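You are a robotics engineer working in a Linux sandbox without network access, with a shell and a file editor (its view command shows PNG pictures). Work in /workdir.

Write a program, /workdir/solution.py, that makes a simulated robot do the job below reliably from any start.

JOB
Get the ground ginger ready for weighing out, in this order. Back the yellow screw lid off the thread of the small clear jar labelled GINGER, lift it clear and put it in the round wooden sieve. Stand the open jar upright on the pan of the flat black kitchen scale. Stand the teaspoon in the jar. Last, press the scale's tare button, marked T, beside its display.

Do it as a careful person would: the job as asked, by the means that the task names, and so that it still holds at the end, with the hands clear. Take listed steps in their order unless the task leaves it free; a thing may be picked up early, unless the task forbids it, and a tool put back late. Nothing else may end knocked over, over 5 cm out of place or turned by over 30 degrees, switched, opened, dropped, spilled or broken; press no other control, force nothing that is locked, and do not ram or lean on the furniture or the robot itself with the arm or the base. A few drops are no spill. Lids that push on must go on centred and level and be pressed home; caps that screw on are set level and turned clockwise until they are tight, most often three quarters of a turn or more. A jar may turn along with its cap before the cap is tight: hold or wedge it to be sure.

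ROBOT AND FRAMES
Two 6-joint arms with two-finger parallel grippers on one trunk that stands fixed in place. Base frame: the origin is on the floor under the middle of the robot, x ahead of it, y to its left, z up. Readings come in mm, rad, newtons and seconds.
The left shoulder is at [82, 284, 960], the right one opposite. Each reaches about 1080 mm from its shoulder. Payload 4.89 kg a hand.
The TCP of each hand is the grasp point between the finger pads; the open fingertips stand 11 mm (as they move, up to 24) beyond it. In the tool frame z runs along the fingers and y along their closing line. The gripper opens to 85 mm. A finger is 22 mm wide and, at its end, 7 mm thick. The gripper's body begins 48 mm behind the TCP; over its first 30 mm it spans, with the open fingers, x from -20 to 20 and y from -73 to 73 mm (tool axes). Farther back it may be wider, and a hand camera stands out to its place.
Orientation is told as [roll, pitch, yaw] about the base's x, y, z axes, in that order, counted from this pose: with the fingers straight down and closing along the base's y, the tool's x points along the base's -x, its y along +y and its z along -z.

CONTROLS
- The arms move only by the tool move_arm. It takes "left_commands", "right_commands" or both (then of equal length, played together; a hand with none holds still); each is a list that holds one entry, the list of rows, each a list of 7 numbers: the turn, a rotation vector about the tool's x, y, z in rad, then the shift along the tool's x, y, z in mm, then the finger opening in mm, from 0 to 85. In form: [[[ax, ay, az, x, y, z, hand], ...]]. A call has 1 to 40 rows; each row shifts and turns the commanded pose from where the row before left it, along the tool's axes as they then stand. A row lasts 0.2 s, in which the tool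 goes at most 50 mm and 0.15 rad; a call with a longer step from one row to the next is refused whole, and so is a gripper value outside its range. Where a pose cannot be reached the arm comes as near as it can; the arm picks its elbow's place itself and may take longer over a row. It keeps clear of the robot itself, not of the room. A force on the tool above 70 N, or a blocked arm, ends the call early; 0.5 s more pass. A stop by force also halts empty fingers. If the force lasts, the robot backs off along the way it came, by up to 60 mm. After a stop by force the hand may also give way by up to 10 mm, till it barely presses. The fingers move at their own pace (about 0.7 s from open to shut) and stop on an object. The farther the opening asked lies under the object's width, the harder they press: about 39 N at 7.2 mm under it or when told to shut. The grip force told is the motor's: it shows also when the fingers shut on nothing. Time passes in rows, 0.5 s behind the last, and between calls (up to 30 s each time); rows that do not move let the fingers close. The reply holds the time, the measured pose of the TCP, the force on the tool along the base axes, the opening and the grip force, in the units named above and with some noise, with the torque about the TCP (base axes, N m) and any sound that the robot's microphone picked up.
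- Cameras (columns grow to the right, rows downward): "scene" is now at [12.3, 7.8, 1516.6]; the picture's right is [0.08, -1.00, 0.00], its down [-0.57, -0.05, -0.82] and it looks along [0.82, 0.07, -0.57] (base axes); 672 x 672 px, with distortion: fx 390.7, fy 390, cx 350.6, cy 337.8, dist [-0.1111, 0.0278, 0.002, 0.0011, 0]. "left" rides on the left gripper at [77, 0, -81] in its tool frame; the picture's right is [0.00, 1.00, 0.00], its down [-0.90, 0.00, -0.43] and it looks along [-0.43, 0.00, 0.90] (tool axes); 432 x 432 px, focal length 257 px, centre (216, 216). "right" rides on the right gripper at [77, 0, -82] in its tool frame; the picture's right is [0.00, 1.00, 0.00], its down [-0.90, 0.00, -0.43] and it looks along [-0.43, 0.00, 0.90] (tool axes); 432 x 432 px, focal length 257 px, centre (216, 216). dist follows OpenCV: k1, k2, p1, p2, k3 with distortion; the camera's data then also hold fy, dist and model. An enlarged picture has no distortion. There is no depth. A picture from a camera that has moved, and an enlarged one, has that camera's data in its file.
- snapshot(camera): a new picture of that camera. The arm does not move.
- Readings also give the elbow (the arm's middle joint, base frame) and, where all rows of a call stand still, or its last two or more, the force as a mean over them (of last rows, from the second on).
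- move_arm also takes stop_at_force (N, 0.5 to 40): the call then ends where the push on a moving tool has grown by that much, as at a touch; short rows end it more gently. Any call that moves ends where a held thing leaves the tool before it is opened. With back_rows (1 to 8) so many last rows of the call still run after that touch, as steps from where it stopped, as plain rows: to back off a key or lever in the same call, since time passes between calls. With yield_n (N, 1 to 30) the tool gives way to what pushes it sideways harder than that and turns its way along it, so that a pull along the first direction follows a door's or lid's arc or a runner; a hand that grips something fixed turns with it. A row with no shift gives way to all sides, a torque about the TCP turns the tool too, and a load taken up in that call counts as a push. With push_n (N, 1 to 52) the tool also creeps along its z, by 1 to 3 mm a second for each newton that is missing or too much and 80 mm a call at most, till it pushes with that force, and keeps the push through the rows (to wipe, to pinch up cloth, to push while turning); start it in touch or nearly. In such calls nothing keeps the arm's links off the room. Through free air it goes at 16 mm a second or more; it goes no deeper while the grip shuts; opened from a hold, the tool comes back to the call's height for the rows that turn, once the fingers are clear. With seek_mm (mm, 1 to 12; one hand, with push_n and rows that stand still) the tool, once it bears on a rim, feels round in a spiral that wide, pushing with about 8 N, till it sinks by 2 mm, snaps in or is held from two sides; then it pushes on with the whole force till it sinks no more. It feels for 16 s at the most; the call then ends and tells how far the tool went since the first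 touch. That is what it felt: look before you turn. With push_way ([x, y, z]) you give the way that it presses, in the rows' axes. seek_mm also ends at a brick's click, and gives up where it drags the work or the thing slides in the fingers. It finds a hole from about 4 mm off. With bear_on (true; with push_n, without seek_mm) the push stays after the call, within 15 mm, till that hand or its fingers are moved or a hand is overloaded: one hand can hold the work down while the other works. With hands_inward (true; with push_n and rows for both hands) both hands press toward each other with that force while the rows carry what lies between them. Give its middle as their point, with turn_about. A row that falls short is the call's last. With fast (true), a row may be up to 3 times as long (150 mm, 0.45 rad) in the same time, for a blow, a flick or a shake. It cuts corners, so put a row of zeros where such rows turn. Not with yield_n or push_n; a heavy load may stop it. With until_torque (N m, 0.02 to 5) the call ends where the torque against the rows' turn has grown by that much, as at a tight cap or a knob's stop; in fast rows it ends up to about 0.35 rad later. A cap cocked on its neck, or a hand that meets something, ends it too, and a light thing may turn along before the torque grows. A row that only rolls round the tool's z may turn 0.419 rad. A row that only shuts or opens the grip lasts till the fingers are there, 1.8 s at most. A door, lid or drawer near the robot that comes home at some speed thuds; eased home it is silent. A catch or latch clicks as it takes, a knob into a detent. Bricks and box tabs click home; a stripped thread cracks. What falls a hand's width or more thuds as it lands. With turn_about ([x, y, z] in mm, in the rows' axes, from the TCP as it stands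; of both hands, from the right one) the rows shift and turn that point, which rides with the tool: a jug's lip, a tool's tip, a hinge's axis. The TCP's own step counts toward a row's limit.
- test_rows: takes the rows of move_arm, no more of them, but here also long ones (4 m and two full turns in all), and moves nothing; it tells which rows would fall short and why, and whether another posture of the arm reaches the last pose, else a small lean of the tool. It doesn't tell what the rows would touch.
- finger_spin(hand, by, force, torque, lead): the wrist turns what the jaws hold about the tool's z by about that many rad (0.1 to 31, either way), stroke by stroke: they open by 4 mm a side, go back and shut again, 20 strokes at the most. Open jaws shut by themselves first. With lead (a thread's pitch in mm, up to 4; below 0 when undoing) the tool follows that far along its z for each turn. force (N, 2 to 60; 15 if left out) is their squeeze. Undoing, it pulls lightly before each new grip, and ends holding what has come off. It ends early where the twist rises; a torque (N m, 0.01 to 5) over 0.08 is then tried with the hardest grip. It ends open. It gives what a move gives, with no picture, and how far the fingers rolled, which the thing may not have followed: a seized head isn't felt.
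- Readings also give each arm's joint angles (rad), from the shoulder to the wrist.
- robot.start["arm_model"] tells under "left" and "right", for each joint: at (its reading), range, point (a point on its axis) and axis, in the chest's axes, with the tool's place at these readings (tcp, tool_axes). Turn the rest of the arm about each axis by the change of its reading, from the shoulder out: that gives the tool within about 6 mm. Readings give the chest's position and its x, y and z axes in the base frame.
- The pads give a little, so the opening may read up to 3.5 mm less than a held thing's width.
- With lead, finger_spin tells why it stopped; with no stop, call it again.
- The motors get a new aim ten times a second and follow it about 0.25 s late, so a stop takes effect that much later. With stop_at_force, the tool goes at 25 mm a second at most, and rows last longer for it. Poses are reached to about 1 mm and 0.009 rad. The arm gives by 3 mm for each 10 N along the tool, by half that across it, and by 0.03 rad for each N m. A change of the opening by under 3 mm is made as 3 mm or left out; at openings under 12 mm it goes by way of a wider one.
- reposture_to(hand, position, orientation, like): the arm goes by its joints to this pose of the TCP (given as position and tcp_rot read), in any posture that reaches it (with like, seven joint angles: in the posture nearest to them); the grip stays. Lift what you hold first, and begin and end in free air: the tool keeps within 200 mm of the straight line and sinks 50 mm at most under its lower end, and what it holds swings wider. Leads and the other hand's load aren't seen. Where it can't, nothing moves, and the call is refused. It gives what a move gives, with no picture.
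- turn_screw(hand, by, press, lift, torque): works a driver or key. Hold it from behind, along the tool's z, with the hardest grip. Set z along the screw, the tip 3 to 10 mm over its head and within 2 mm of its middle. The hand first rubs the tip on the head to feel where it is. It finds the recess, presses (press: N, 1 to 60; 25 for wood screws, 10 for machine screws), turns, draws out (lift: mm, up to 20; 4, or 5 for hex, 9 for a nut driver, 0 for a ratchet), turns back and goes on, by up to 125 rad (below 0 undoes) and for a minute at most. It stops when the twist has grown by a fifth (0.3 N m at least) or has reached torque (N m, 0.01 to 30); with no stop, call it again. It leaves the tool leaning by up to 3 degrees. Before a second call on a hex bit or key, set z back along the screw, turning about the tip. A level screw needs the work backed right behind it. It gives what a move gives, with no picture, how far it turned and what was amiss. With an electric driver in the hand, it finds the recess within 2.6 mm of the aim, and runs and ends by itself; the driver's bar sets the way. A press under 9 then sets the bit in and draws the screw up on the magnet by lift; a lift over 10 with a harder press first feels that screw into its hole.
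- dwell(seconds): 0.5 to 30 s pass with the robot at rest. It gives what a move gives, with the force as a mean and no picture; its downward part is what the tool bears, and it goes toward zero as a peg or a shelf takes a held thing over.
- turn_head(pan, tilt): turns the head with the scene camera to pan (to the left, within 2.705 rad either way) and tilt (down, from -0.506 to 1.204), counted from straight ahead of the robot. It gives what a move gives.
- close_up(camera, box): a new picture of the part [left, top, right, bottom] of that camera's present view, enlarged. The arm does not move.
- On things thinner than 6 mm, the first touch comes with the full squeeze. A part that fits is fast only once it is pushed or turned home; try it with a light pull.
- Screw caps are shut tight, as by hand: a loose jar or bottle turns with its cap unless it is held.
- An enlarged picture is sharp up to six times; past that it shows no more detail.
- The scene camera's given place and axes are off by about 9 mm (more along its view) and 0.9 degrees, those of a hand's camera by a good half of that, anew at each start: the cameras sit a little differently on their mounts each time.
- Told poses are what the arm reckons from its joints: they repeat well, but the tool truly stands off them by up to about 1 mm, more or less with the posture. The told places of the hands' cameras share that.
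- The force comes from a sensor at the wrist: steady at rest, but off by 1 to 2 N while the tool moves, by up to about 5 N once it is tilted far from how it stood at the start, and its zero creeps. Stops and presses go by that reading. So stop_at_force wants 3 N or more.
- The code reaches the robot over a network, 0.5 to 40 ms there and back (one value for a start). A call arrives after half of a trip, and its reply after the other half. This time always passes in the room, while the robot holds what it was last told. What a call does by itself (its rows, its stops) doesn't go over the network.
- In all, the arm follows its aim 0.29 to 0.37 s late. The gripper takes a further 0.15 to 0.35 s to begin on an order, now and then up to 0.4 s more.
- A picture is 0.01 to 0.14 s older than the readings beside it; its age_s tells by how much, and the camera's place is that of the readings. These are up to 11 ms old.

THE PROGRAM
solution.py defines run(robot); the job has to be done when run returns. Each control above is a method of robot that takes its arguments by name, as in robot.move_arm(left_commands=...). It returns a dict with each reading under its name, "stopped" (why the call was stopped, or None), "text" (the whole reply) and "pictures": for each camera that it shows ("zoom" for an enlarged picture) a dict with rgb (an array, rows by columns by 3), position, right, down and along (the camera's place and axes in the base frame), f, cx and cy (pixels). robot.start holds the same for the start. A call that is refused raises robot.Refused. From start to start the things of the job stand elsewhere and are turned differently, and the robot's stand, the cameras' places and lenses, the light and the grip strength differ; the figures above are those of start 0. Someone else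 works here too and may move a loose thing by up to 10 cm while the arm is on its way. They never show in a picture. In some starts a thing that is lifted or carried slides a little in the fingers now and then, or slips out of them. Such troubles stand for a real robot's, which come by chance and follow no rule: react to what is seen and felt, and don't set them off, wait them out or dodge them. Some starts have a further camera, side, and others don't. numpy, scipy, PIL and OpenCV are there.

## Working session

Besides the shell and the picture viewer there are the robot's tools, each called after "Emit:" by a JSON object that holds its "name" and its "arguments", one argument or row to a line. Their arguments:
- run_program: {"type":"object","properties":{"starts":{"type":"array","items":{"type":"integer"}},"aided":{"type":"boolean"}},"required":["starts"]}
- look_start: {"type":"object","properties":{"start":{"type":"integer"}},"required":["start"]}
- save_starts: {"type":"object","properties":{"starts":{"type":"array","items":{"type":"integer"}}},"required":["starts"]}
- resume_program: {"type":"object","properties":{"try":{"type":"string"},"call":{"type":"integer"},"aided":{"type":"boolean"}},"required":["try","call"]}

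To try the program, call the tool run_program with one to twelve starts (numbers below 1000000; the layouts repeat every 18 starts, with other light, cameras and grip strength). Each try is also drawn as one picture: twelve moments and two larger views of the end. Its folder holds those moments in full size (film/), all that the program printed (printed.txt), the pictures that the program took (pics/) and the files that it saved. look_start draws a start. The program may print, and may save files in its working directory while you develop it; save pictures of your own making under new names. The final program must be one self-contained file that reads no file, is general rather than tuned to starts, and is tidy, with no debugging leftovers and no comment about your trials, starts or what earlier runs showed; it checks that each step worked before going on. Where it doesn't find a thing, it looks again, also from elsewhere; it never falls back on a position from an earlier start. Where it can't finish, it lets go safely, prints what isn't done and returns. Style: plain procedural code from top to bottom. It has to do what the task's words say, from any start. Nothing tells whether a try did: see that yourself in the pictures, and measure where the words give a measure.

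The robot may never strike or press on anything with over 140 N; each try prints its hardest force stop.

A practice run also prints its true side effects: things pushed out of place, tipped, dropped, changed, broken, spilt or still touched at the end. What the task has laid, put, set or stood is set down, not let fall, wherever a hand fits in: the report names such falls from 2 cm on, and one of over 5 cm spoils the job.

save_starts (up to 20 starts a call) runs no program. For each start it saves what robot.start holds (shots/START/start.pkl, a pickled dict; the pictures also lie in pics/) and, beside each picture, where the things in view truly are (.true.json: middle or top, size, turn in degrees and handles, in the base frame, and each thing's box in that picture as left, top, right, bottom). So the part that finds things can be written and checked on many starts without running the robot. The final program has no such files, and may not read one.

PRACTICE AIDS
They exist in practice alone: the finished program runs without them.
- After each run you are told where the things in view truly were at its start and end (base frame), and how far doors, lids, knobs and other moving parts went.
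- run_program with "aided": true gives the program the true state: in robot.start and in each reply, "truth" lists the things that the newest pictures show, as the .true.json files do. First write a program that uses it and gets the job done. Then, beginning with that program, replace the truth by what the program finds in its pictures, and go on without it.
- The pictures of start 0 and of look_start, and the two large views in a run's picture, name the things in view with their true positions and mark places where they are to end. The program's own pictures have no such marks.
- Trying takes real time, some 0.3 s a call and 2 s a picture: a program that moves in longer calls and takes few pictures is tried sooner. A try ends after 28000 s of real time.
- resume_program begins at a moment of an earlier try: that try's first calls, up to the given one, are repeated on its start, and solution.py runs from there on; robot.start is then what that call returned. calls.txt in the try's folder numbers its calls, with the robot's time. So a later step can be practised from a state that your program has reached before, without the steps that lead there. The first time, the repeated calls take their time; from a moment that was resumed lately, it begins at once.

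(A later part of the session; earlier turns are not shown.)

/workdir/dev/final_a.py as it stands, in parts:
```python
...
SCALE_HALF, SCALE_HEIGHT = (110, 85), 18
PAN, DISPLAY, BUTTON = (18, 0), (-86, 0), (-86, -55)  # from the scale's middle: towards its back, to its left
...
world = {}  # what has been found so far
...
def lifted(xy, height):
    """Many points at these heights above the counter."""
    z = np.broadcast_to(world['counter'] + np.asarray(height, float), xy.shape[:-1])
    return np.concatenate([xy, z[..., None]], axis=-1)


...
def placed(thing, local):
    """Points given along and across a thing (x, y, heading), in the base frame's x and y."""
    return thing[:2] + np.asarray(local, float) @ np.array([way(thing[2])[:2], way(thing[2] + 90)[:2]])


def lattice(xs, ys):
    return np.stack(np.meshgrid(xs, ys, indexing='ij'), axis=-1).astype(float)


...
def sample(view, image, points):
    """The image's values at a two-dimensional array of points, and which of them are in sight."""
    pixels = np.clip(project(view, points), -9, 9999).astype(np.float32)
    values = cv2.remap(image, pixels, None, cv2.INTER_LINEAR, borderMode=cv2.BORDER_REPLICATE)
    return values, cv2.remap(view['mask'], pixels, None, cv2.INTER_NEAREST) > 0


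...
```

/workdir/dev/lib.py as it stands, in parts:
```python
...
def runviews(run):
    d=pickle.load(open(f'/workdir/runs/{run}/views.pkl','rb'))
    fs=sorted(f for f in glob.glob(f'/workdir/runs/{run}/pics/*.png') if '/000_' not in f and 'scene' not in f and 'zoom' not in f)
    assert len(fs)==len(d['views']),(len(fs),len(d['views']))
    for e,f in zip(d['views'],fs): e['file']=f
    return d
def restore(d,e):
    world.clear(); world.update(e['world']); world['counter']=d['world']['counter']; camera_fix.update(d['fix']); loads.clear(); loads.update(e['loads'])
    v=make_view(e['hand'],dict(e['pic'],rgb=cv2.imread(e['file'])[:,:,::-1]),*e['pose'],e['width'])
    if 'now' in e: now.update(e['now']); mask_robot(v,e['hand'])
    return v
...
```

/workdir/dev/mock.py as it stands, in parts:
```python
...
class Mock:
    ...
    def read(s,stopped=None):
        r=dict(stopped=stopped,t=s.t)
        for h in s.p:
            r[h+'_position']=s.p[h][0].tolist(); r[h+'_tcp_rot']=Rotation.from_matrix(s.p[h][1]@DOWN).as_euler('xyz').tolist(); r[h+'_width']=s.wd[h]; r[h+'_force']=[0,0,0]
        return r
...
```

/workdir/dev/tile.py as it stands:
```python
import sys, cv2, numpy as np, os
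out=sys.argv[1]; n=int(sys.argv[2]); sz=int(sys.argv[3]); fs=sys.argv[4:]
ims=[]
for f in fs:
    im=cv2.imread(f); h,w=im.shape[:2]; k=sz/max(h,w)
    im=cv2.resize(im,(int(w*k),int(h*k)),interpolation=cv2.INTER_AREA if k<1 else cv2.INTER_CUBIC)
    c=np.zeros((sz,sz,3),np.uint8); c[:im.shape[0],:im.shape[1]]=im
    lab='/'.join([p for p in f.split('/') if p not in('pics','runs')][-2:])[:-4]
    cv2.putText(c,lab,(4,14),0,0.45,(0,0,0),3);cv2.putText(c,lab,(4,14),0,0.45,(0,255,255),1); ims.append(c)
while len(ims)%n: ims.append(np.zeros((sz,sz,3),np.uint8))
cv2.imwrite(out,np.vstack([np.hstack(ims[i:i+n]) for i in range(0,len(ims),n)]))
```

Emit:
{"name": "run_program", "arguments": {
  "starts": [1008,1009,1010,1011,1012,1013,1014,1015,1016,1017,1018,1019]
}}

```text
start 1008: the program ran to its end; ended at 207 s after 112 calls; force stops 0; side effects: none; picture: runs/023_start1008/film.png
truly, at the start (base frame, mm): ginger jar middle [836.0, 183.0, 950.0], turned 94.0 degrees; screw lid of the ginger jar middle [836.0, 183.0, 996.0], turned 94.0 degrees; drum sieve middle [1017.0, 248.0, 931.0], turned 97.0 degrees; kitchen scale pan top [818.0, -150.0, 918.0], turned -90.0 degrees; teaspoon middle [659.0, 26.0, 907.0], turned 148.0 degrees; phone stand middle [-1370.0, 1642.0, 895.0], turned 58.0 degrees; kitchen scale tare button middle [714.0, -205.0, 919.0], slid to -0.0 (shut 0.0, open 2.0)
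truly, at the end (base frame, mm): ginger jar middle [821.0, -149.0, 968.0], turned 76.0 degrees; screw lid of the ginger jar middle [1018.0, 247.0, 923.0], turned -17.0 degrees; drum sieve middle [1017.0, 248.0, 931.0], turned 97.0 degrees; kitchen scale pan top [818.0, -150.0, 918.0], turned -90.0 degrees; teaspoon middle [834.0, -158.0, 993.0], turned 143.0 degrees; phone stand middle [-1370.0, 1642.0, 895.0], turned 58.0 degrees; kitchen scale tare button middle [714.0, -205.0, 919.0], slid to -0.0 (shut 0.0, open 2.0); batch card middle [700.0, 420.0, 901.0], turned -88.0 degrees; sponge middle [700.0, 230.0, 916.0]; mug middle [730.0, -430.0, 947.0], turned -160.0 degrees; ink pad middle [684.0, 610.0, 906.0], turned 0.0 degrees; rubber stamp middle [870.0, 370.0, 939.0], turned -80.0 degrees; lid of the ink pad middle [756.0, 610.0, 905.0], turned to 180.0 degrees (shut 0.0, open 180.0); kitchen scale middle [800.0, -150.0, 909.0], turned -90.0 degrees; desk fan vanes middle [965.0, 563.0, 1165.0], turned to 0.0 degrees (shut 0.0, open 180.0)
truly, parts that move: kitchen scale tare button slides from 0 (shut) to 2 (open) mm: -0 at the start, -0 to 1.6 on the way, -0 at the end; desk fan vanes turns from 0 (shut) to 180 (open) degrees: 0 at the start, 0 to 0 on the way, 0 at the end; desk fan speed dial turns from 0 (shut) to 120 (open) degrees: 0 at the start, 0 to 0 on the way, 0 at the end; lid of the ink pad turns from 0 (shut) to 180 (open) degrees: 180 at the start, 180 to 180 on the way, 180 at the end; top drawer slides from 0 (shut) to 455 (open) mm: 0 at the start, 0 to 0 on the way, 0 at the end; left cupboard door turns from 0 (shut) to 108 (open) degrees: 0 at the start, 0 to 0 on the way, 0 at the end
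Done: find the things.
Done: unscrew the lid.
Done: put the lid in the sieve.
Done: stand the jar on the scale.
Done: stand the spoon in the jar.
Done: press the tare button.

start 1009: the program ran to its end; ended at 254 s after 145 calls; force stops 0; side effects: none; picture: runs/023_start1009/film.png
truly, at the start (base frame, mm): ginger jar middle [800.0, 111.0, 950.0], turned -102.0 degrees; screw lid of the ginger jar middle [800.0, 111.0, 996.0], turned -102.0 degrees; drum sieve middle [894.0, 320.0, 931.0], turned 6.0 degrees; kitchen scale pan top [768.0, -50.0, 918.0], turned -90.0 degrees; teaspoon middle [671.0, 130.0, 907.0], turned -116.0 degrees; phone stand middle [-1422.0, 1569.0, 895.0], turned -147.0 degrees; kitchen scale tare button middle [664.0, -105.0, 919.0], slid to -0.0 (shut 0.0, open 2.0); sponge middle [650.0, 330.0, 916.0]; batch card middle [650.0, 520.0, 901.0], turned -88.0 degrees
truly, at the end (base frame, mm): ginger jar middle [768.0, -51.0, 968.0], turned -117.0 degrees; screw lid of the ginger jar middle [895.0, 320.0, 923.0], turned 153.0 degrees; drum sieve middle [894.0, 320.0, 931.0], turned 6.0 degrees; kitchen scale pan top [768.0, -50.0, 918.0], turned -90.0 degrees; teaspoon middle [774.0, -37.0, 990.0], turned -117.0 degrees; phone stand middle [-1422.0, 1569.0, 895.0], turned -147.0 degrees; kitchen scale tare button middle [664.0, -105.0, 919.0], slid to -0.0 (shut 0.0, open 2.0); sponge middle [650.0, 330.0, 916.0]; mug middle [680.0, -330.0, 947.0], turned -160.0 degrees; batch card middle [650.0, 520.0, 901.0], turned -88.0 degrees; rubber stamp middle [820.0, 470.0, 939.0], turned -80.0 degrees; kitchen scale middle [750.0, -50.0, 909.0], turned -90.0 degrees; ink pad middle [634.0, 710.0,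 906.0], turned 0.0 degrees
truly, parts that move: kitchen scale tare button slides from 0 (shut) to 2 (open) mm: -0 at the start, -0 to 1.7 on the way, -0 at the end; kettle lid turns from 0 (shut) to 82 (open) degrees: -0 at the start, -0 to -0 on the way, -0 at the end; desk fan vanes turns from 0 (shut) to 180 (open) degrees: 0 at the start, 0 to 0 on the way, 0 at the end; left cupboard door turns from 0 (shut) to 108 (open) degrees: 0 at the start, 0 to 0 on the way, 0 at the end
Done: find the things.
Done: unscrew the lid.
Done: put the lid in the sieve.
Done: stand the jar on the scale.
Done: stand the spoon in the jar.
Done: press the tare button.

start 1010: the program ran to its end; ended at 199 s after 111 calls; force stops 0; side effects: none; picture: runs/023_start1010/film.png
truly, at the start (base frame, mm): ginger jar middle [821.0, 183.0, 950.0], turned 77.0 degrees; screw lid of the ginger jar middle [821.0, 183.0, 996.0], turned 77.0 degrees; drum sieve middle [997.0, 291.0, 931.0], turned 169.0 degrees; kitchen scale pan top [768.0, -100.0, 918.0], turned -90.0 degrees; teaspoon middle [683.0, 131.0, 907.0], turned 119.0 degrees; phone stand middle [-1426.0, 1536.0, 895.0], turned 2.0 degrees; kitchen scale tare button middle [664.0, -155.0, 919.0], slid to -0.0 (shut 0.0, open 2.0)
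truly, at the end (base frame, mm): ginger jar middle [767.0, -102.0, 968.0], turned 62.0 degrees; screw lid of the ginger jar middle [996.0, 290.0, 923.0], turned -30.0 degrees; drum sieve middle [997.0, 291.0, 931.0], turned 169.0 degrees; kitchen scale pan top [768.0, -100.0, 918.0], turned -90.0 degrees; teaspoon middle [774.0, -112.0, 991.0], turned 143.0 degrees; phone stand middle [-1426.0, 1536.0, 895.0], turned 2.0 degrees; kitchen scale tare button middle [664.0, -155.0, 919.0], slid to -0.0 (shut 0.0, open 2.0); sponge middle [650.0, 280.0, 916.0]; mug middle [680.0, -380.0, 947.0], turned -160.0 degrees; batch card middle [650.0, 470.0, 901.0], turned -88.0 degrees; rubber stamp middle [820.0, 420.0, 939.0], turned -80.0 degrees; ink pad middle [634.0, 660.0, 906.0], turned 0.0 degrees; kitchen scale middle [750.0, -100.0, 909.0], turned -90.0 degrees; desk fan vanes middle [915.0, 613.0, 1165.0], turned to 0.0 degrees (shut 0.0, open 180.0); lid of the ink pad middle [706.0, 660.0, 905.0], turned to 180.0 degrees (shut 0.0, open 180.0)
truly, parts that move: kitchen scale tare button slides from 0 (shut) to 2 (open) mm: -0 at the start, -0 to 1.7 on the way, -0 at the end; desk fan vanes turns from 0 (shut) to 180 (open) degrees: 0 at the start, 0 to 0 on the way, 0 at the end; lid of the ink pad turns from 0 (shut) to 180 (open) degrees: 180 at the start, 180 to 180 on the way, 180 at the end; desk fan speed dial turns from 0 (shut) to 120 (open) degrees: 0 at the start, 0 to 0 on the way, 0 at the end
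Done: find the things.
Done: unscrew the lid.
Done: put the lid in the sieve.
Done: stand the jar on the scale.
Done: stand the spoon in the jar.
Done: press the tare button.

start 1011: the program ran to its end; ended at 195 s after 109 calls; force stops 0; side effects: none; picture: runs/023_start1011/film.png
truly, at the start (base frame, mm): ginger jar middle [765.0, 198.0, 950.0], turned -93.0 degrees; screw lid of the ginger jar middle [765.0, 198.0, 996.0], turned -93.0 degrees; drum sieve middle [988.0, 250.0, 931.0], turned -6.0 degrees; kitchen scale pan top [768.0, -150.0, 918.0], turned -90.0 degrees; teaspoon middle [740.0, 1.0, 907.0], turned 36.0 degrees; phone stand middle [-1510.0, 1580.0, 895.0], turned -174.0 degrees; kitchen scale tare button middle [664.0, -205.0, 919.0], slid to -0.0 (shut 0.0, open 2.0); kitchen scale middle [750.0, -150.0, 909.0], turned -90.0 degrees; sponge middle [650.0, 230.0, 916.0]
truly, at the end (base frame, mm): ginger jar middle [767.0, -152.0, 968.0], turned -123.0 degrees; screw lid of the ginger jar middle [987.0, 250.0, 923.0], turned 147.0 degrees; drum sieve middle [988.0, 250.0, 931.0], turned -6.0 degrees; kitchen scale pan top [768.0, -150.0, 918.0], turned -90.0 degrees; teaspoon middle [780.0, -156.0, 992.0], turned 157.0 degrees; phone stand middle [-1510.0, 1580.0, 895.0], turned -174.0 degrees; kitchen scale tare button middle [664.0, -205.0, 919.0], slid to -0.0 (shut 0.0, open 2.0); batch card middle [650.0, 420.0, 901.0], turned -88.0 degrees; sponge middle [650.0, 230.0, 916.0]; mug middle [680.0, -430.0, 947.0], turned -160.0 degrees; rubber stamp middle [820.0, 370.0, 939.0], turned -80.0 degrees; ink pad middle [634.0, 610.0, 906.0], turned 0.0 degrees; kitchen scale middle [750.0, -150.0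, 909.0], turned -90.0 degrees; lid of the ink pad middle [706.0, 610.0, 905.0], turned to 180.0 degrees (shut 0.0, open 180.0); desk fan vanes middle [915.0, 563.0, 1165.0], turned to 0.0 degrees (shut 0.0, open 180.0)
truly, parts that move: kitchen scale tare button slides from 0 (shut) to 2 (open) mm: -0 at the start, -0 to 1.7 on the way, -0 at the end; desk fan vanes turns from 0 (shut) to 180 (open) degrees: 0 at the start, 0 to 0 on the way, 0 at the end; lid of the ink pad turns from 0 (shut) to 180 (open) degrees: 180 at the start, 180 to 180 on the way, 180 at the end; desk fan speed dial turns from 0 (shut) to 120 (open) degrees: 0 at the start, 0 to 0 on the way, 0 at the end; left cupboard door turns from 0 (shut) to 108 (open) degrees: 0 at the start, 0 to 0 on the way, 0 at the end
Done: find the things.
Done: unscrew the lid.
Done: put the lid in the sieve.
Done: stand the jar on the scale.
Done: stand the spoon in the jar.
Done: press the tare button.

start 1012: the program ran to its end; ended at 189 s after 110 calls; force stops 0; side effects: none; picture: runs/023_start1012/film.png
truly, at the start (base frame, mm): ginger jar middle [843.0, 136.0, 950.0], turned 70.0 degrees; screw lid of the ginger jar middle [843.0, 136.0, 996.0], turned 70.0 degrees; drum sieve middle [930.0, 330.0, 931.0], turned 0.0 degrees; kitchen scale pan top [768.0, -50.0, 918.0], turned -90.0 degrees; teaspoon middle [615.0, 138.0, 907.0], turned 74.0 degrees; phone stand middle [-1489.0, 1615.0, 895.0], turned 8.0 degrees; kitchen scale tare button middle [664.0, -105.0, 919.0], slid to -0.0 (shut 0.0, open 2.0); sponge middle [650.0, 330.0, 916.0]
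truly, at the end (base frame, mm): ginger jar middle [768.0, -49.0, 968.0], turned 63.0 degrees; screw lid of the ginger jar middle [932.0, 332.0, 923.0], turned -29.0 degrees; drum sieve middle [930.0, 330.0, 931.0], turned 0.0 degrees; kitchen scale pan top [768.0, -50.0, 918.0], turned -90.0 degrees; teaspoon middle [776.0, -56.0, 988.0], turned 138.0 degrees; phone stand middle [-1489.0, 1615.0, 895.0], turned 8.0 degrees; kitchen scale tare button middle [664.0, -105.0, 919.0], slid to -0.0 (shut 0.0, open 2.0); sponge middle [650.0, 330.0, 916.0]; mug middle [680.0, -330.0, 947.0], turned -160.0 degrees; batch card middle [650.0, 520.0, 901.0], turned -88.0 degrees; rubber stamp middle [820.0, 470.0, 939.0], turned -80.0 degrees; kitchen scale middle [750.0, -50.0, 909.0], turned -90.0 degrees; ink pad middle [634.0, 710.0, 906.0], turned 0.0 degrees
truly, parts that move: kitchen scale tare button slides from 0 (shut) to 2 (open) mm: -0 at the start, -0 to 1.6 on the way, -0 at the end; kettle lid turns from 0 (shut) to 82 (open) degrees: -0 at the start, -0 to -0 on the way, -0 at the end; desk fan vanes turns from 0 (shut) to 180 (open) degrees: 0 at the start, 0 to 0 on the way, 0 at the end; top drawer slides from 0 (shut) to 455 (open) mm: 0 at the start, 0 to 0 on the way, 0 at the end; left cupboard door turns from 0 (shut) to 108 (open) degrees: 0 at the start, 0 to 0 on the way, 0 at the end
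Done: find the things.
Done: unscrew the lid.
Done: put the lid in the sieve.
Done: stand the jar on the scale.
Done: stand the spoon in the jar.
Done: press the tare button.

start 1013: the program ran to its end; ended at 215 s after 127 calls; force stops 0; side effects: none; picture: runs/023_start1013/film.png
truly, at the start (base frame, mm): ginger jar middle [832.0, 81.0, 950.0], turned -123.0 degrees; screw lid of the ginger jar middle [832.0, 81.0, 996.0], turned -123.0 degrees; drum sieve middle [930.0, 230.0, 931.0], turned 0.0 degrees; kitchen scale pan top [768.0, -150.0, 918.0], turned -90.0 degrees; teaspoon middle [617.0, 27.0, 907.0], turned 121.0 degrees; phone stand middle [-1518.0, 1534.0, 895.0], turned -173.0 degrees; kitchen scale tare button middle [664.0, -205.0, 919.0], slid to -0.0 (shut 0.0, open 2.0); sponge middle [650.0, 230.0, 916.0]; batch card middle [650.0, 420.0, 901.0], turned -88.0 degrees; kitchen scale middle [750.0, -150.0, 909.0], turned -90.0 degrees
truly, at the end (base frame, mm): ginger jar middle [769.0, -151.0, 968.0], turned -138.0 degrees; screw lid of the ginger jar middle [929.0, 229.0, 923.0], turned 127.0 degrees; drum sieve middle [930.0, 230.0, 931.0], turned 0.0 degrees; kitchen scale pan top [768.0, -150.0, 918.0], turned -90.0 degrees; teaspoon middle [780.0, -157.0, 988.0], turned 138.0 degrees; phone stand middle [-1518.0, 1534.0, 895.0], turned -173.0 degrees; kitchen scale tare button middle [664.0, -205.0, 919.0], slid to -0.0 (shut 0.0, open 2.0); batch card middle [650.0, 420.0, 901.0], turned -88.0 degrees; sponge middle [650.0, 230.0, 916.0]; mug middle [680.0, -430.0, 947.0], turned -160.0 degrees; rubber stamp middle [820.0, 370.0, 939.0], turned -80.0 degrees; ink pad middle [634.0, 610.0,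 906.0], turned 0.0 degrees; kitchen scale middle [750.0, -150.0, 909.0], turned -90.0 degrees; desk fan vanes middle [915.0, 563.0, 1165.0], turned to 0.0 degrees (shut 0.0, open 180.0); lid of the ink pad middle [706.0, 610.0, 905.0], turned to 180.0 degrees (shut 0.0, open 180.0)
truly, parts that move: kitchen scale tare button slides from 0 (shut) to 2 (open) mm: -0 at the start, -0 to 1.6 on the way, -0 at the end; desk fan vanes turns from 0 (shut) to 180 (open) degrees: 0 at the start, 0 to 0 on the way, 0 at the end; lid of the ink pad turns from 0 (shut) to 180 (open) degrees: 180 at the start, 180 to 180 on the way, 180 at the end; desk fan speed dial turns from 0 (shut) to 120 (open) degrees: 0 at the start, 0 to 0 on the way, 0 at the end; left cupboard door turns from 0 (shut) to 108 (open) degrees: 0 at the start, 0 to 0 on the way, 0 at the end
Done: find the things.
Done: unscrew the lid.
Done: put the lid in the sieve.
Done: stand the jar on the scale.
Done: stand the spoon in the jar.
Done: press the tare button.

start 1014: the program ran to its end; ended at 194 s after 110 calls; force stops 0; side effects: none; picture: runs/023_start1014/film.png
truly, at the start (base frame, mm): ginger jar middle [659.0, 49.0, 950.0], turned 14.0 degrees; screw lid of the ginger jar middle [659.0, 49.0, 996.0], turned 14.0 degrees; drum sieve middle [873.0, 268.0, 931.0], turned -96.0 degrees; kitchen scale pan top [768.0, -100.0, 918.0], turned -90.0 degrees; teaspoon middle [640.0, 120.0, 907.0], turned 0.0 degrees; phone stand middle [-1337.0, 1820.0, 895.0], turned 155.0 degrees; kitchen scale tare button middle [664.0, -155.0, 919.0], slid to -0.0 (shut 0.0, open 2.0); mug middle [680.0, -380.0, 947.0], turned -160.0 degrees; kitchen scale middle [750.0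, -100.0, 909.0], turned -90.0 degrees
truly, at the end (base frame, mm): ginger jar middle [768.0, -100.0, 968.0], turned 0.0 degrees; screw lid of the ginger jar middle [876.0, 269.0, 923.0], turned -95.0 degrees; drum sieve middle [873.0, 268.0, 931.0], turned -96.0 degrees; kitchen scale pan top [768.0, -100.0, 918.0], turned -90.0 degrees; teaspoon middle [777.0, -105.0, 987.0], turned 146.0 degrees; phone stand middle [-1337.0, 1820.0, 895.0], turned 155.0 degrees; kitchen scale tare button middle [664.0, -155.0, 919.0], slid to -0.0 (shut 0.0, open 2.0); sponge middle [650.0, 280.0, 916.0]; mug middle [680.0, -380.0, 947.0], turned -160.0 degrees; batch card middle [650.0, 470.0, 901.0], turned -88.0 degrees; rubber stamp middle [820.0, 420.0, 939.0], turned -80.0 degrees; ink pad middle [634.0, 660.0, 906.0], turned 0.0 degrees; kitchen scale middle [750.0, -100.0, 909.0], turned -90.0 degrees; desk fan vanes middle [915.0, 613.0, 1165.0], turned to 0.0 degrees (shut 0.0, open 180.0); lid of the ink pad middle [706.0, 660.0, 905.0], turned to 180.0 degrees (shut 0.0, open 180.0)
truly, parts that move: kitchen scale tare button slides from 0 (shut) to 2 (open) mm: -0 at the start, -0 to 1.7 on the way, -0 at the end; desk fan vanes turns from 0 (shut) to 180 (open) degrees: 0 at the start, 0 to 0 on the way, 0 at the end; lid of the ink pad turns from 0 (shut) to 180 (open) degrees: 180 at the start, 180 to 180 on the way, 180 at the end; desk fan speed dial turns from 0 (shut) to 120 (open) degrees: 0 at the start, 0 to 0 on the way, 0 at the end
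Done: find the things.
Done: unscrew the lid.
Done: put the lid in the sieve.
Done: stand the jar on the scale.
Done: stand the spoon in the jar.
Done: press the tare button.

start 1015: the program ran to its end; ended at 256 s after 150 calls; force stops 0; side effects: none; picture: runs/023_start1015/film.png
truly, at the start (base frame, mm): ginger jar middle [819.0, 314.0, 950.0], turned 15.0 degrees; screw lid of the ginger jar middle [819.0, 314.0, 996.0], turned 15.0 degrees; drum sieve middle [980.0, 330.0, 931.0], turned 0.0 degrees; kitchen scale pan top [818.0, -50.0, 918.0], turned -90.0 degrees; teaspoon middle [858.0, 101.0, 907.0], turned 175.0 degrees; phone stand middle [-1492.0, 1845.0, 895.0], turned -151.0 degrees; kitchen scale tare button middle [714.0, -105.0, 919.0], slid to -0.0 (shut 0.0, open 2.0); sponge middle [700.0, 330.0, 916.0]
truly, at the end (base frame, mm): ginger jar middle [820.0, -52.0, 968.0], turned -2.0 degrees; screw lid of the ginger jar middle [984.0, 332.0, 923.0], turned -95.0 degrees; drum sieve middle [980.0, 330.0, 931.0], turned 0.0 degrees; kitchen scale pan top [818.0, -50.0, 918.0], turned -90.0 degrees; teaspoon middle [825.0, -65.0, 992.0], turned 123.0 degrees; phone stand middle [-1492.0, 1845.0, 895.0], turned -151.0 degrees; kitchen scale tare button middle [714.0, -105.0, 919.0], slid to -0.0 (shut 0.0, open 2.0); sponge middle [700.0, 330.0, 916.0]; mug middle [730.0, -330.0, 947.0], turned -160.0 degrees; batch card middle [700.0, 520.0, 901.0], turned -88.0 degrees; rubber stamp middle [870.0, 470.0, 939.0], turned -80.0 degrees
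truly, parts that move: kitchen scale tare button slides from 0 (shut) to 2 (open) mm: -0 at the start, -0 to 1.7 on the way, -0 at the end; desk fan vanes turns from 0 (shut) to 180 (open) degrees: 0 at the start, 0 to 0 on the way, 0 at the end; desk fan speed dial turns from 0 (shut) to 120 (open) degrees: 0 at the start, 0 to 0 on the way, 0 at the end; second drawer slides from 0 (shut) to 455 (open) mm: 0 at the start, 0 to 0 on the way, 0 at the end; top drawer slides from 0 (shut) to 455 (open) mm: 0 at the start, 0 to 0 on the way, 0 at the end; left cupboard door turns from 0 (shut) to 108 (open) degrees: 0 at the start, 0 to 0 on the way, 0 at the end
Done: find the things.
Done: unscrew the lid.
Done: put the lid in the sieve.
Done: stand the jar on the scale.
Done: stand the spoon in the jar.
Done: press the tare button.

start 1016: the program ran to its end; ended at 275 s after 146 calls; force stops 0; side effects: none; picture: runs/023_start1016/film.png
truly, at the start (base frame, mm): ginger jar middle [850.0, 324.0, 950.0], turned 172.0 degrees; screw lid of the ginger jar middle [850.0, 324.0, 996.0], turned 172.0 degrees; drum sieve middle [1026.0, 302.0, 931.0], turned 5.0 degrees; kitchen scale pan top [768.0, -100.0, 918.0], turned -90.0 degrees; teaspoon middle [768.0, 91.0, 907.0], turned -86.0 degrees; phone stand middle [-1529.0, 1533.0, 895.0], turned -88.0 degrees; kitchen scale tare button middle [664.0, -155.0, 919.0], slid to -0.0 (shut 0.0, open 2.0); sponge middle [650.0, 280.0, 916.0]; batch card middle [650.0, 470.0, 901.0], turned -88.0 degrees
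truly, at the end (base frame, mm): ginger jar middle [770.0, -99.0, 968.0], turned 124.0 degrees; screw lid of the ginger jar middle [1029.0, 304.0, 923.0], turned 29.0 degrees; drum sieve middle [1026.0, 302.0, 931.0], turned 5.0 degrees; kitchen scale pan top [768.0, -100.0, 918.0], turned -90.0 degrees; teaspoon middle [780.0, -107.0, 992.0], turned 145.0 degrees; phone stand middle [-1529.0, 1533.0, 895.0], turned -88.0 degrees; kitchen scale tare button middle [664.0, -155.0, 919.0], slid to -0.0 (shut 0.0, open 2.0); sponge middle [650.0, 280.0, 916.0]; mug middle [680.0, -380.0, 947.0], turned -160.0 degrees; batch card middle [650.0, 470.0, 901.0], turned -88.0 degrees; rubber stamp middle [820.0, 420.0, 939.0], turned -80.0 degrees; ink pad middle [634.0, 660.0, 906.0], turned 0.0 degrees; kitchen scale middle [750.0, -100.0, 909.0], turned -90.0 degrees; desk fan vanes middle [915.0, 613.0, 1165.0], turned to 0.0 degrees (shut 0.0, open 180.0); lid of the ink pad middle [706.0, 660.0, 905.0], turned to 180.0 degrees (shut 0.0, open 180.0)
truly, parts that move: kitchen scale tare button slides from 0 (shut) to 2 (open) mm: -0 at the start, -0 to 1.6 on the way, -0 at the end; desk fan vanes turns from 0 (shut) to 180 (open) degrees: 0 at the start, 0 to 0 on the way, 0 at the end; desk fan speed dial turns from 0 (shut) to 120 (open) degrees: 0 at the start, 0 to 0 on the way, 0 at the end; lid of the ink pad turns from 0 (shut) to 180 (open) degrees: 180 at the start, 180 to 180 on the way, 180 at the end; second drawer slides from 0 (shut) to 455 (open) mm: 0 at the start, 0 to 0 on the way, 0 at the end
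Done: find the things.
Done: unscrew the lid.
Done: put the lid in the sieve.
Done: stand the jar on the scale.
Done: stand the spoon in the jar.
Done: press the tare button.

start 1017: the program ran to its end; ended at 196 s after 111 calls; force stops 0; side effects: none; picture: runs/023_start1017/film.png
truly, at the start (base frame, mm): ginger jar middle [823.0, 118.0, 950.0], turned -132.0 degrees; screw lid of the ginger jar middle [823.0, 118.0, 996.0], turned -132.0 degrees; drum sieve middle [930.0, 280.0, 931.0], turned 0.0 degrees; kitchen scale pan top [768.0, -100.0, 918.0], turned -90.0 degrees; teaspoon middle [648.0, 85.0, 907.0], turned 4.0 degrees; kitchen scale tare button middle [664.0, -155.0, 919.0], slid to -0.0 (shut 0.0, open 2.0); sponge middle [650.0, 280.0, 916.0]; batch card middle [650.0, 470.0, 901.0], turned -88.0 degrees
truly, at the end (base frame, mm): ginger jar middle [768.0, -101.0, 968.0], turned -143.0 degrees; screw lid of the ginger jar middle [928.0, 280.0, 923.0], turned 124.0 degrees; drum sieve middle [930.0, 280.0, 931.0], turned 0.0 degrees; kitchen scale pan top [768.0, -100.0, 918.0], turned -90.0 degrees; teaspoon middle [780.0, -107.0, 989.0], turned 134.0 degrees; kitchen scale tare button middle [664.0, -155.0, 919.0], slid to -0.0 (shut 0.0, open 2.0); sponge middle [650.0, 280.0, 916.0]; mug middle [680.0, -380.0, 947.0], turned -160.0 degrees; batch card middle [650.0, 470.0, 901.0], turned -88.0 degrees; rubber stamp middle [820.0, 420.0, 939.0], turned -80.0 degrees; ink pad middle [634.0, 660.0, 906.0], turned 0.0 degrees; kitchen scale middle [750.0, -100.0, 909.0], turned -90.0 degrees; desk fan vanes middle [915.0, 613.0, 1165.0], turned to 0.0 degrees (shut 0.0, open 180.0); lid of the ink pad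 middle [706.0, 660.0, 905.0], turned to 180.0 degrees (shut 0.0, open 180.0)
truly, parts that move: kitchen scale tare button slides from 0 (shut) to 2 (open) mm: -0 at the start, -0 to 1.7 on the way, -0 at the end; desk fan vanes turns from 0 (shut) to 180 (open) degrees: 0 at the start, 0 to 0 on the way, 0 at the end; desk fan speed dial turns from 0 (shut) to 120 (open) degrees: 0 at the start, 0 to 0 on the way, 0 at the end; lid of the ink pad turns from 0 (shut) to 180 (open) degrees: 180 at the start, 180 to 180 on the way, 180 at the end; top drawer slides from 0 (shut) to 455 (open) mm: 0 at the start, 0 to 0 on the way, 0 at the end; second drawer slides from 0 (shut) to 455 (open) mm: 0 at the start, 0 to 0 on the way, 0 at the end; left cupboard door turns from 0 (shut) to 108 (open) degrees: 0 at the start, 0 to 0 on the way, 0 at the end
Done: find the things.
Done: unscrew the lid.
Done: put the lid in the sieve.
Done: stand the jar on the scale.
Done: stand the spoon in the jar.
Done: press the tare button.

start 1018: the program ran to its end; ended at 218 s after 127 calls; force stops 0; side effects: none; picture: runs/023_start1018/film.png
truly, at the start (base frame, mm): ginger jar middle [838.0, 72.0, 950.0], turned -69.0 degrees; screw lid of the ginger jar middle [838.0, 72.0, 996.0], turned -69.0 degrees; drum sieve middle [930.0, 230.0, 931.0], turned 0.0 degrees; kitchen scale pan top [768.0, -150.0, 918.0], turned -90.0 degrees; teaspoon middle [672.0, 78.0, 907.0], turned 139.0 degrees; kitchen scale tare button middle [664.0, -205.0, 919.0], slid to -0.0 (shut 0.0, open 2.0); sponge middle [650.0, 230.0, 916.0]
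truly, at the end (base frame, mm): ginger jar middle [769.0, -149.0, 968.0], turned -85.0 degrees; screw lid of the ginger jar middle [930.0, 231.0, 923.0], turned -179.0 degrees; drum sieve middle [930.0, 230.0, 931.0], turned 0.0 degrees; kitchen scale pan top [768.0, -150.0, 918.0], turned -90.0 degrees; teaspoon middle [781.0, -152.0, 989.0], turned 160.0 degrees; kitchen scale tare button middle [664.0, -205.0, 919.0], slid to -0.0 (shut 0.0, open 2.0); batch card middle [650.0, 420.0, 901.0], turned -88.0 degrees; sponge middle [650.0, 230.0, 916.0]; mug middle [680.0, -430.0, 947.0], turned -160.0 degrees; rubber stamp middle [820.0, 370.0, 939.0], turned -80.0 degrees; ink pad middle [634.0, 610.0, 906.0], turned 0.0 degrees; kitchen scale middle [750.0, -150.0, 909.0], turned -90.0 degrees; desk fan vanes middle [915.0, 563.0, 1165.0], turned to 0.0 degrees (shut 0.0, open 180.0); lid of the ink pad middle [706.0, 610.0, 905.0], turned to 180.0 degrees (shut 0.0, open 180.0)
truly, parts that move: kitchen scale tare button slides from 0 (shut) to 2 (open) mm: -0 at the start, -0 to 1.6 on the way, -0 at the end; desk fan vanes turns from 0 (shut) to 180 (open) degrees: 0 at the start, 0 to 0 on the way, 0 at the end; lid of the ink pad turns from 0 (shut) to 180 (open) degrees: 180 at the start, 180 to 180 on the way, 180 at the end; desk fan speed dial turns from 0 (shut) to 120 (open) degrees: 0 at the start, 0 to 0 on the way, 0 at the end
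Done: find the things.
Done: unscrew the lid.
Done: put the lid in the sieve.
Done: stand the jar on the scale.
Done: stand the spoon in the jar.
Done: press the tare button.

start 1019: the program ran to its end; ended at 198 s after 110 calls; force stops 0; side effects: none; picture: runs/023_start1019/film.png
truly, at the start (base frame, mm): ginger jar middle [681.0, 94.0, 950.0], turned -156.0 degrees; screw lid of the ginger jar middle [681.0, 94.0, 996.0], turned -156.0 degrees; drum sieve middle [980.0, 230.0, 931.0], turned 0.0 degrees; kitchen scale pan top [818.0, -150.0, 918.0], turned -90.0 degrees; teaspoon middle [803.0, -2.0, 907.0], turned -2.0 degrees; kitchen scale tare button middle [714.0, -205.0, 919.0], slid to -0.0 (shut 0.0, open 2.0); mug middle [730.0, -430.0, 947.0], turned -160.0 degrees; kitchen scale middle [800.0, -150.0, 909.0], turned -90.0 degrees
truly, at the end (base frame, mm): ginger jar middle [821.0, -150.0, 968.0], turned -176.0 degrees; screw lid of the ginger jar middle [982.0, 231.0, 923.0], turned 92.0 degrees; drum sieve middle [980.0, 230.0, 931.0], turned 0.0 degrees; kitchen scale pan top [818.0, -150.0, 918.0], turned -90.0 degrees; teaspoon middle [832.0, -156.0, 989.0], turned 143.0 degrees; kitchen scale tare button middle [714.0, -205.0, 919.0], slid to -0.0 (shut 0.0, open 2.0); batch card middle [700.0, 420.0, 901.0], turned -88.0 degrees; sponge middle [700.0, 230.0, 916.0]; mug middle [730.0, -430.0, 947.0], turned -160.0 degrees; ink pad middle [684.0, 610.0, 906.0], turned 0.0 degrees; rubber stamp middle [870.0, 370.0, 939.0], turned -80.0 degrees; lid of the ink pad middle [756.0, 610.0, 905.0], turned to 180.0 degrees (shut 0.0, open 180.0); kitchen scale middle [800.0, -150.0, 909.0], turned -90.0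 degrees; desk fan vanes middle [965.0, 563.0, 1165.0], turned to 0.0 degrees (shut 0.0, open 180.0)
truly, parts that move: kitchen scale tare button slides from 0 (shut) to 2 (open) mm: -0 at the start, -0 to 1.6 on the way, -0 at the end; desk fan vanes turns from 0 (shut) to 180 (open) degrees: 0 at the start, 0 to 0 on the way, 0 at the end; desk fan speed dial turns from 0 (shut) to 120 (open) degrees: 0 at the start, 0 to 0 on the way, 0 at the end; top drawer slides from 0 (shut) to 455 (open) mm: 0 at the start, 0 to 0 on the way, 0 at the end; lid of the ink pad turns from 0 (shut) to 180 (open) degrees: 180 at the start, 180 to 180 on the way, 180 at the end
Done: find the things.
Done: unscrew the lid.
Done: put the lid in the sieve.
Done: stand the jar on the scale.
Done: stand the spoon in the jar.
Done: press the tare button.
```

View /workdir/runs/023_start1015/film.png

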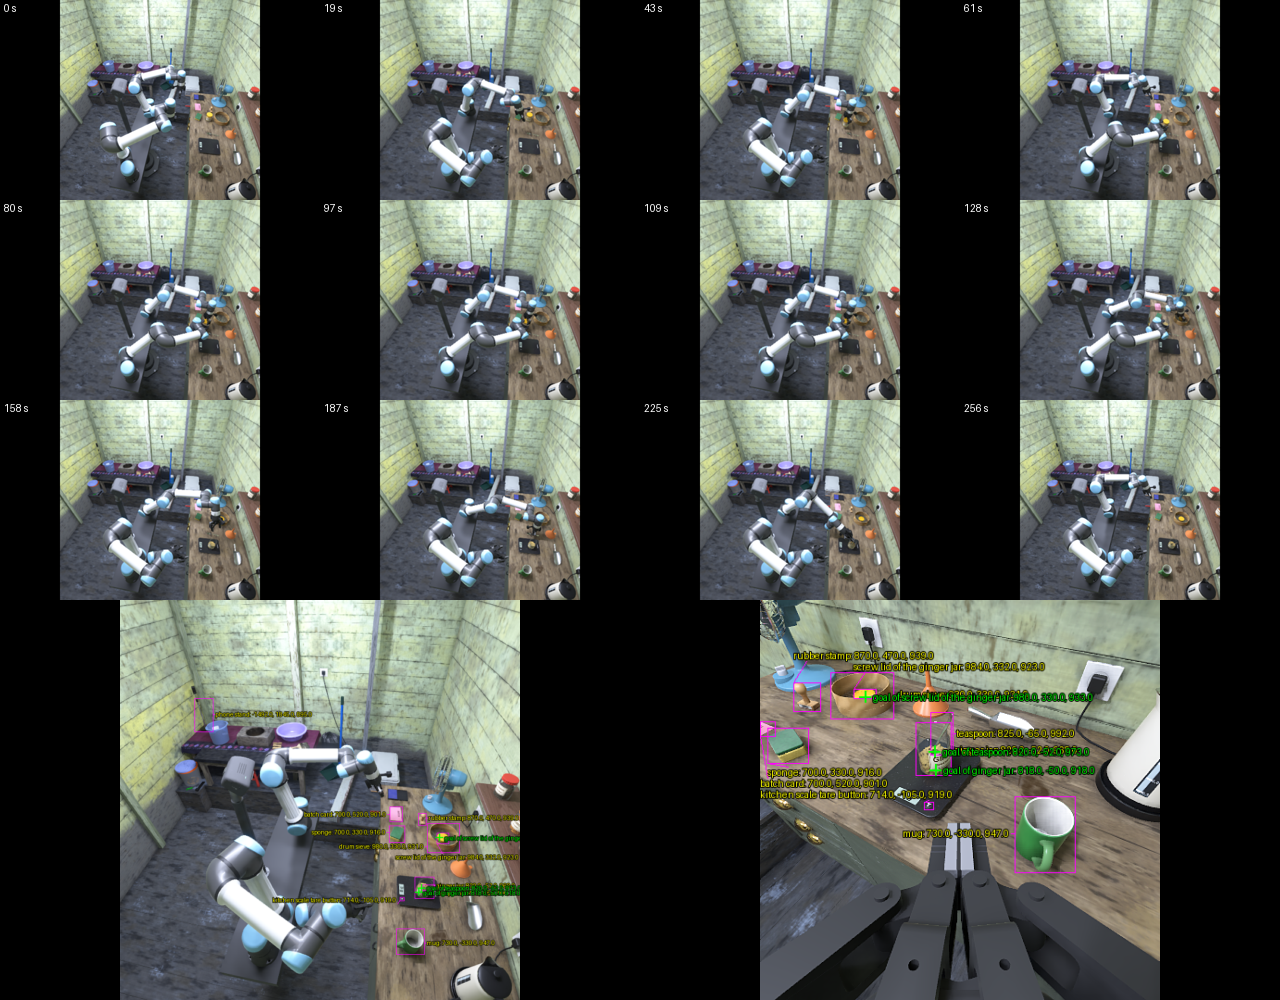

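```bash
cd /workdir; python dev/tile.py dev/t.png 4 432 $(for d in runs/023_*; do ls $d/pics/*right.png | tail -1; done); head -5 runs/023_start1015/calls.txt | cut -c1-200; grep -il "left the tool" runs/023_*/calls.txt
```

```text
1 1.5 s move_arm
2 1.5 s snapshot
3 5.8 s reposture_to
4 5.8 s snapshot
5 7.8 s move_arm
```

View /workdir/dev/t.png

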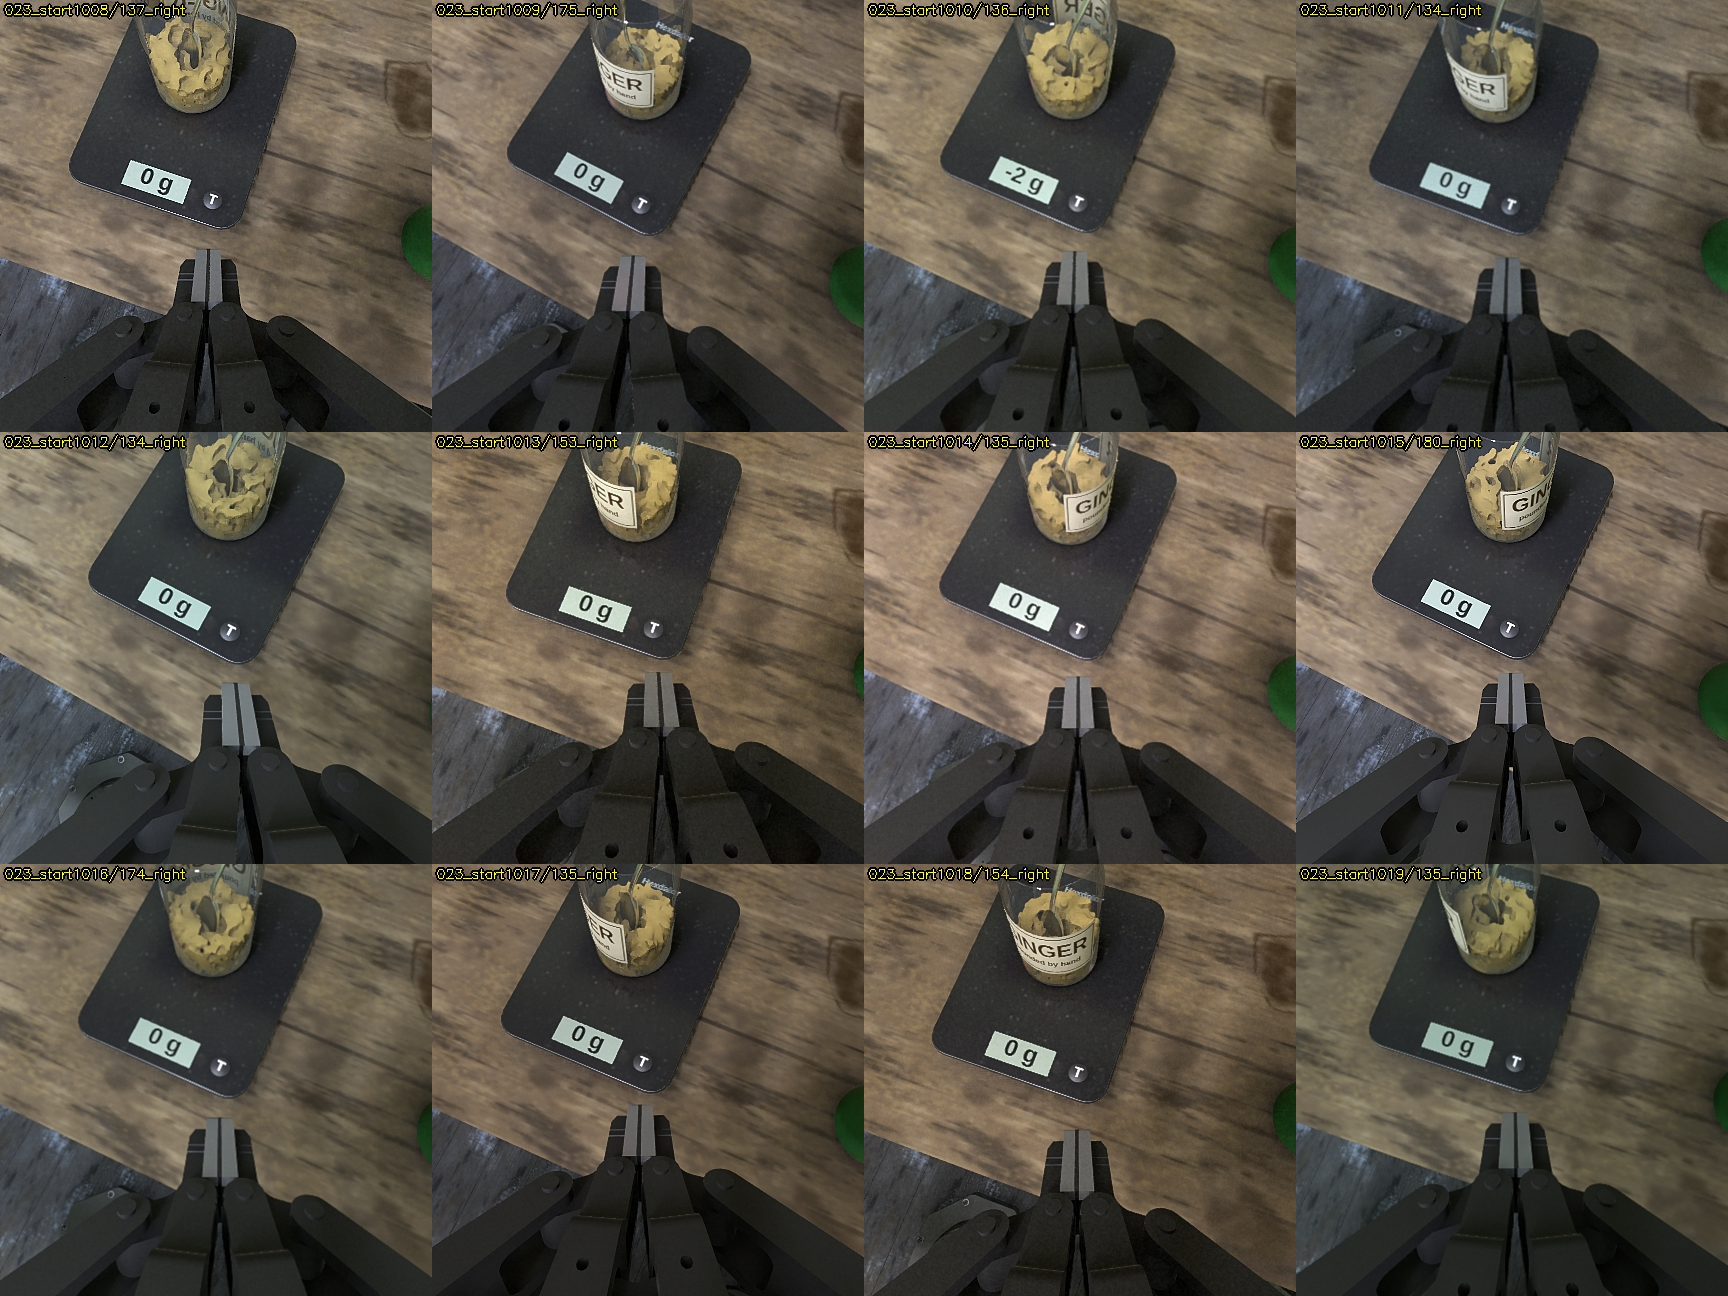

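```bash
cd /workdir; ls runs/023_start1010/film runs/023_start1010; tail -14 runs/023_start1010/calls.txt; grep -h "writing" runs/01[789]_*/debug.txt runs/02[012]_*/debug.txt | awk '{print $NF}' | sort -n | uniq -c | tr '\n' ';'; ls runs/023_start1010/pics | tail -12
```

```text
runs/023_start1010:
calls.txt
film
film.png
pics
printed.txt
solution.py

runs/023_start1010/film:
00_0s.png
01_19s.png
02_37s.png
03_54s.png
04_66s.png
05_84s.png
06_94s.png
07_114s.png
08_129s.png
09_158s.png
10_178s.png
11_199s.png
98 176.5 s move_arm
99 177.8 s move_arm
100 179.7 s move_arm
101 184.2 s move_arm
102 184.2 s snapshot
103 186.4 s move_arm
104 188.2 s move_arm
105 188.2 s snapshot
106 191.0 s move_arm
107 194.1 s move_arm
108 195.2 s move_arm
109 197.0 s move_arm
110 197.0 s snapshot
111 199.0 s move_arm
      2 27.5;     23 28.0;     20 28.5;      3 29.0;112_left.json
112_left.png
114_left.json
114_left.png
121_right.json
121_right.png
127_right.json
127_right.png
131_right.json
131_right.png
136_right.json
136_right.png
```

```bash
cd /workdir; python - <<'E'
import cv2,numpy as np
r='runs/023_start1010/'
f=cv2.imread(r+'film.png'); print(f.shape)
a=cv2.resize(f[600:1000,760:1160][130:270,90:260],None,fx=4,fy=4,interpolation=cv2.INTER_CUBIC)
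ims=[cv2.resize(a,(560,460))]
for n in ('127','131','136'):
    im=cv2.imread(r+f'pics/{n}_right.png')
    ims.append(cv2.resize(im[0:260,40:356] if n!='127' else im[80:260,110:330],(560,460),interpolation=cv2.INTER_CUBIC))
cv2.imwrite('dev/t.png',np.vstack([np.hstack(ims[1:3]),np.hstack([ims[3],ims[0]])]))
E
```

```text
(1000, 1280, 3)
```

View /workdir/dev/t.png

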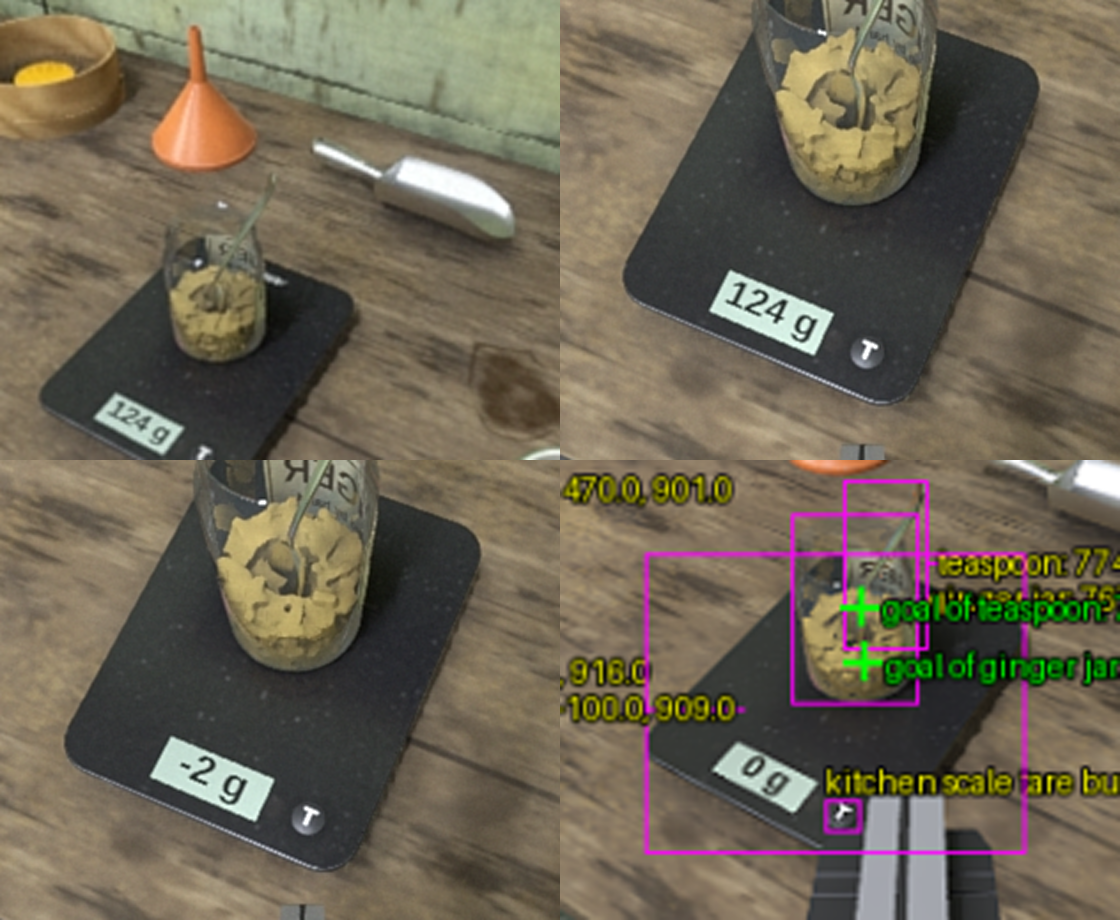

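```bash
cd /workdir; cat > dev/t24.py <<'E'
import sys; sys.path.insert(0,'dev')
exec(open('dev/lib.py').read())
P=[]
for f in sorted(glob.glob('runs/01[789]_*/views.pkl')+glob.glob('runs/02[012]_*/views.pkl')):
    run=f.split('/')[1]
    try: d=runviews(run)
    except Exception as x: continue
    for e in d['views']:
        if e['where'].startswith('press_tare') or e['where'].startswith('close_in<press_tare'):
            v=restore(d,e); grid=lattice(np.arange(-12,12,0.5),np.arange(-27,27,0.5))
            light,ok=sample(v,v['light'],lifted(placed(world['scale'],DISPLAY+grid),SCALE_HEIGHT))
            P.append((run,e['where'].startswith('press_tare'),light))
pickle.dump(P,open('dev/disp.pkl','wb'))
Z=[p[2] for p in P if p[1]]; print(len(Z),len(P))
n=lambda a:np.clip((a-a.min())/(a.max()-a.min())*255,0,255).astype(np.uint8)[::-1,::-1]
Z=Z[:48]+[np.zeros_like(Z[0])+np.eye(*Z[0].shape)]*(48-len(Z[:48]))
cv2.imwrite('dev/t.png',cv2.resize(np.vstack([np.hstack([n(z) for z in Z[i:i+8]]) for i in range(0,48,8)]),None,fx=1.5,fy=1.5))
E
OMP_NUM_THREADS=1 python dev/t24.py
```

```text
48 96
```

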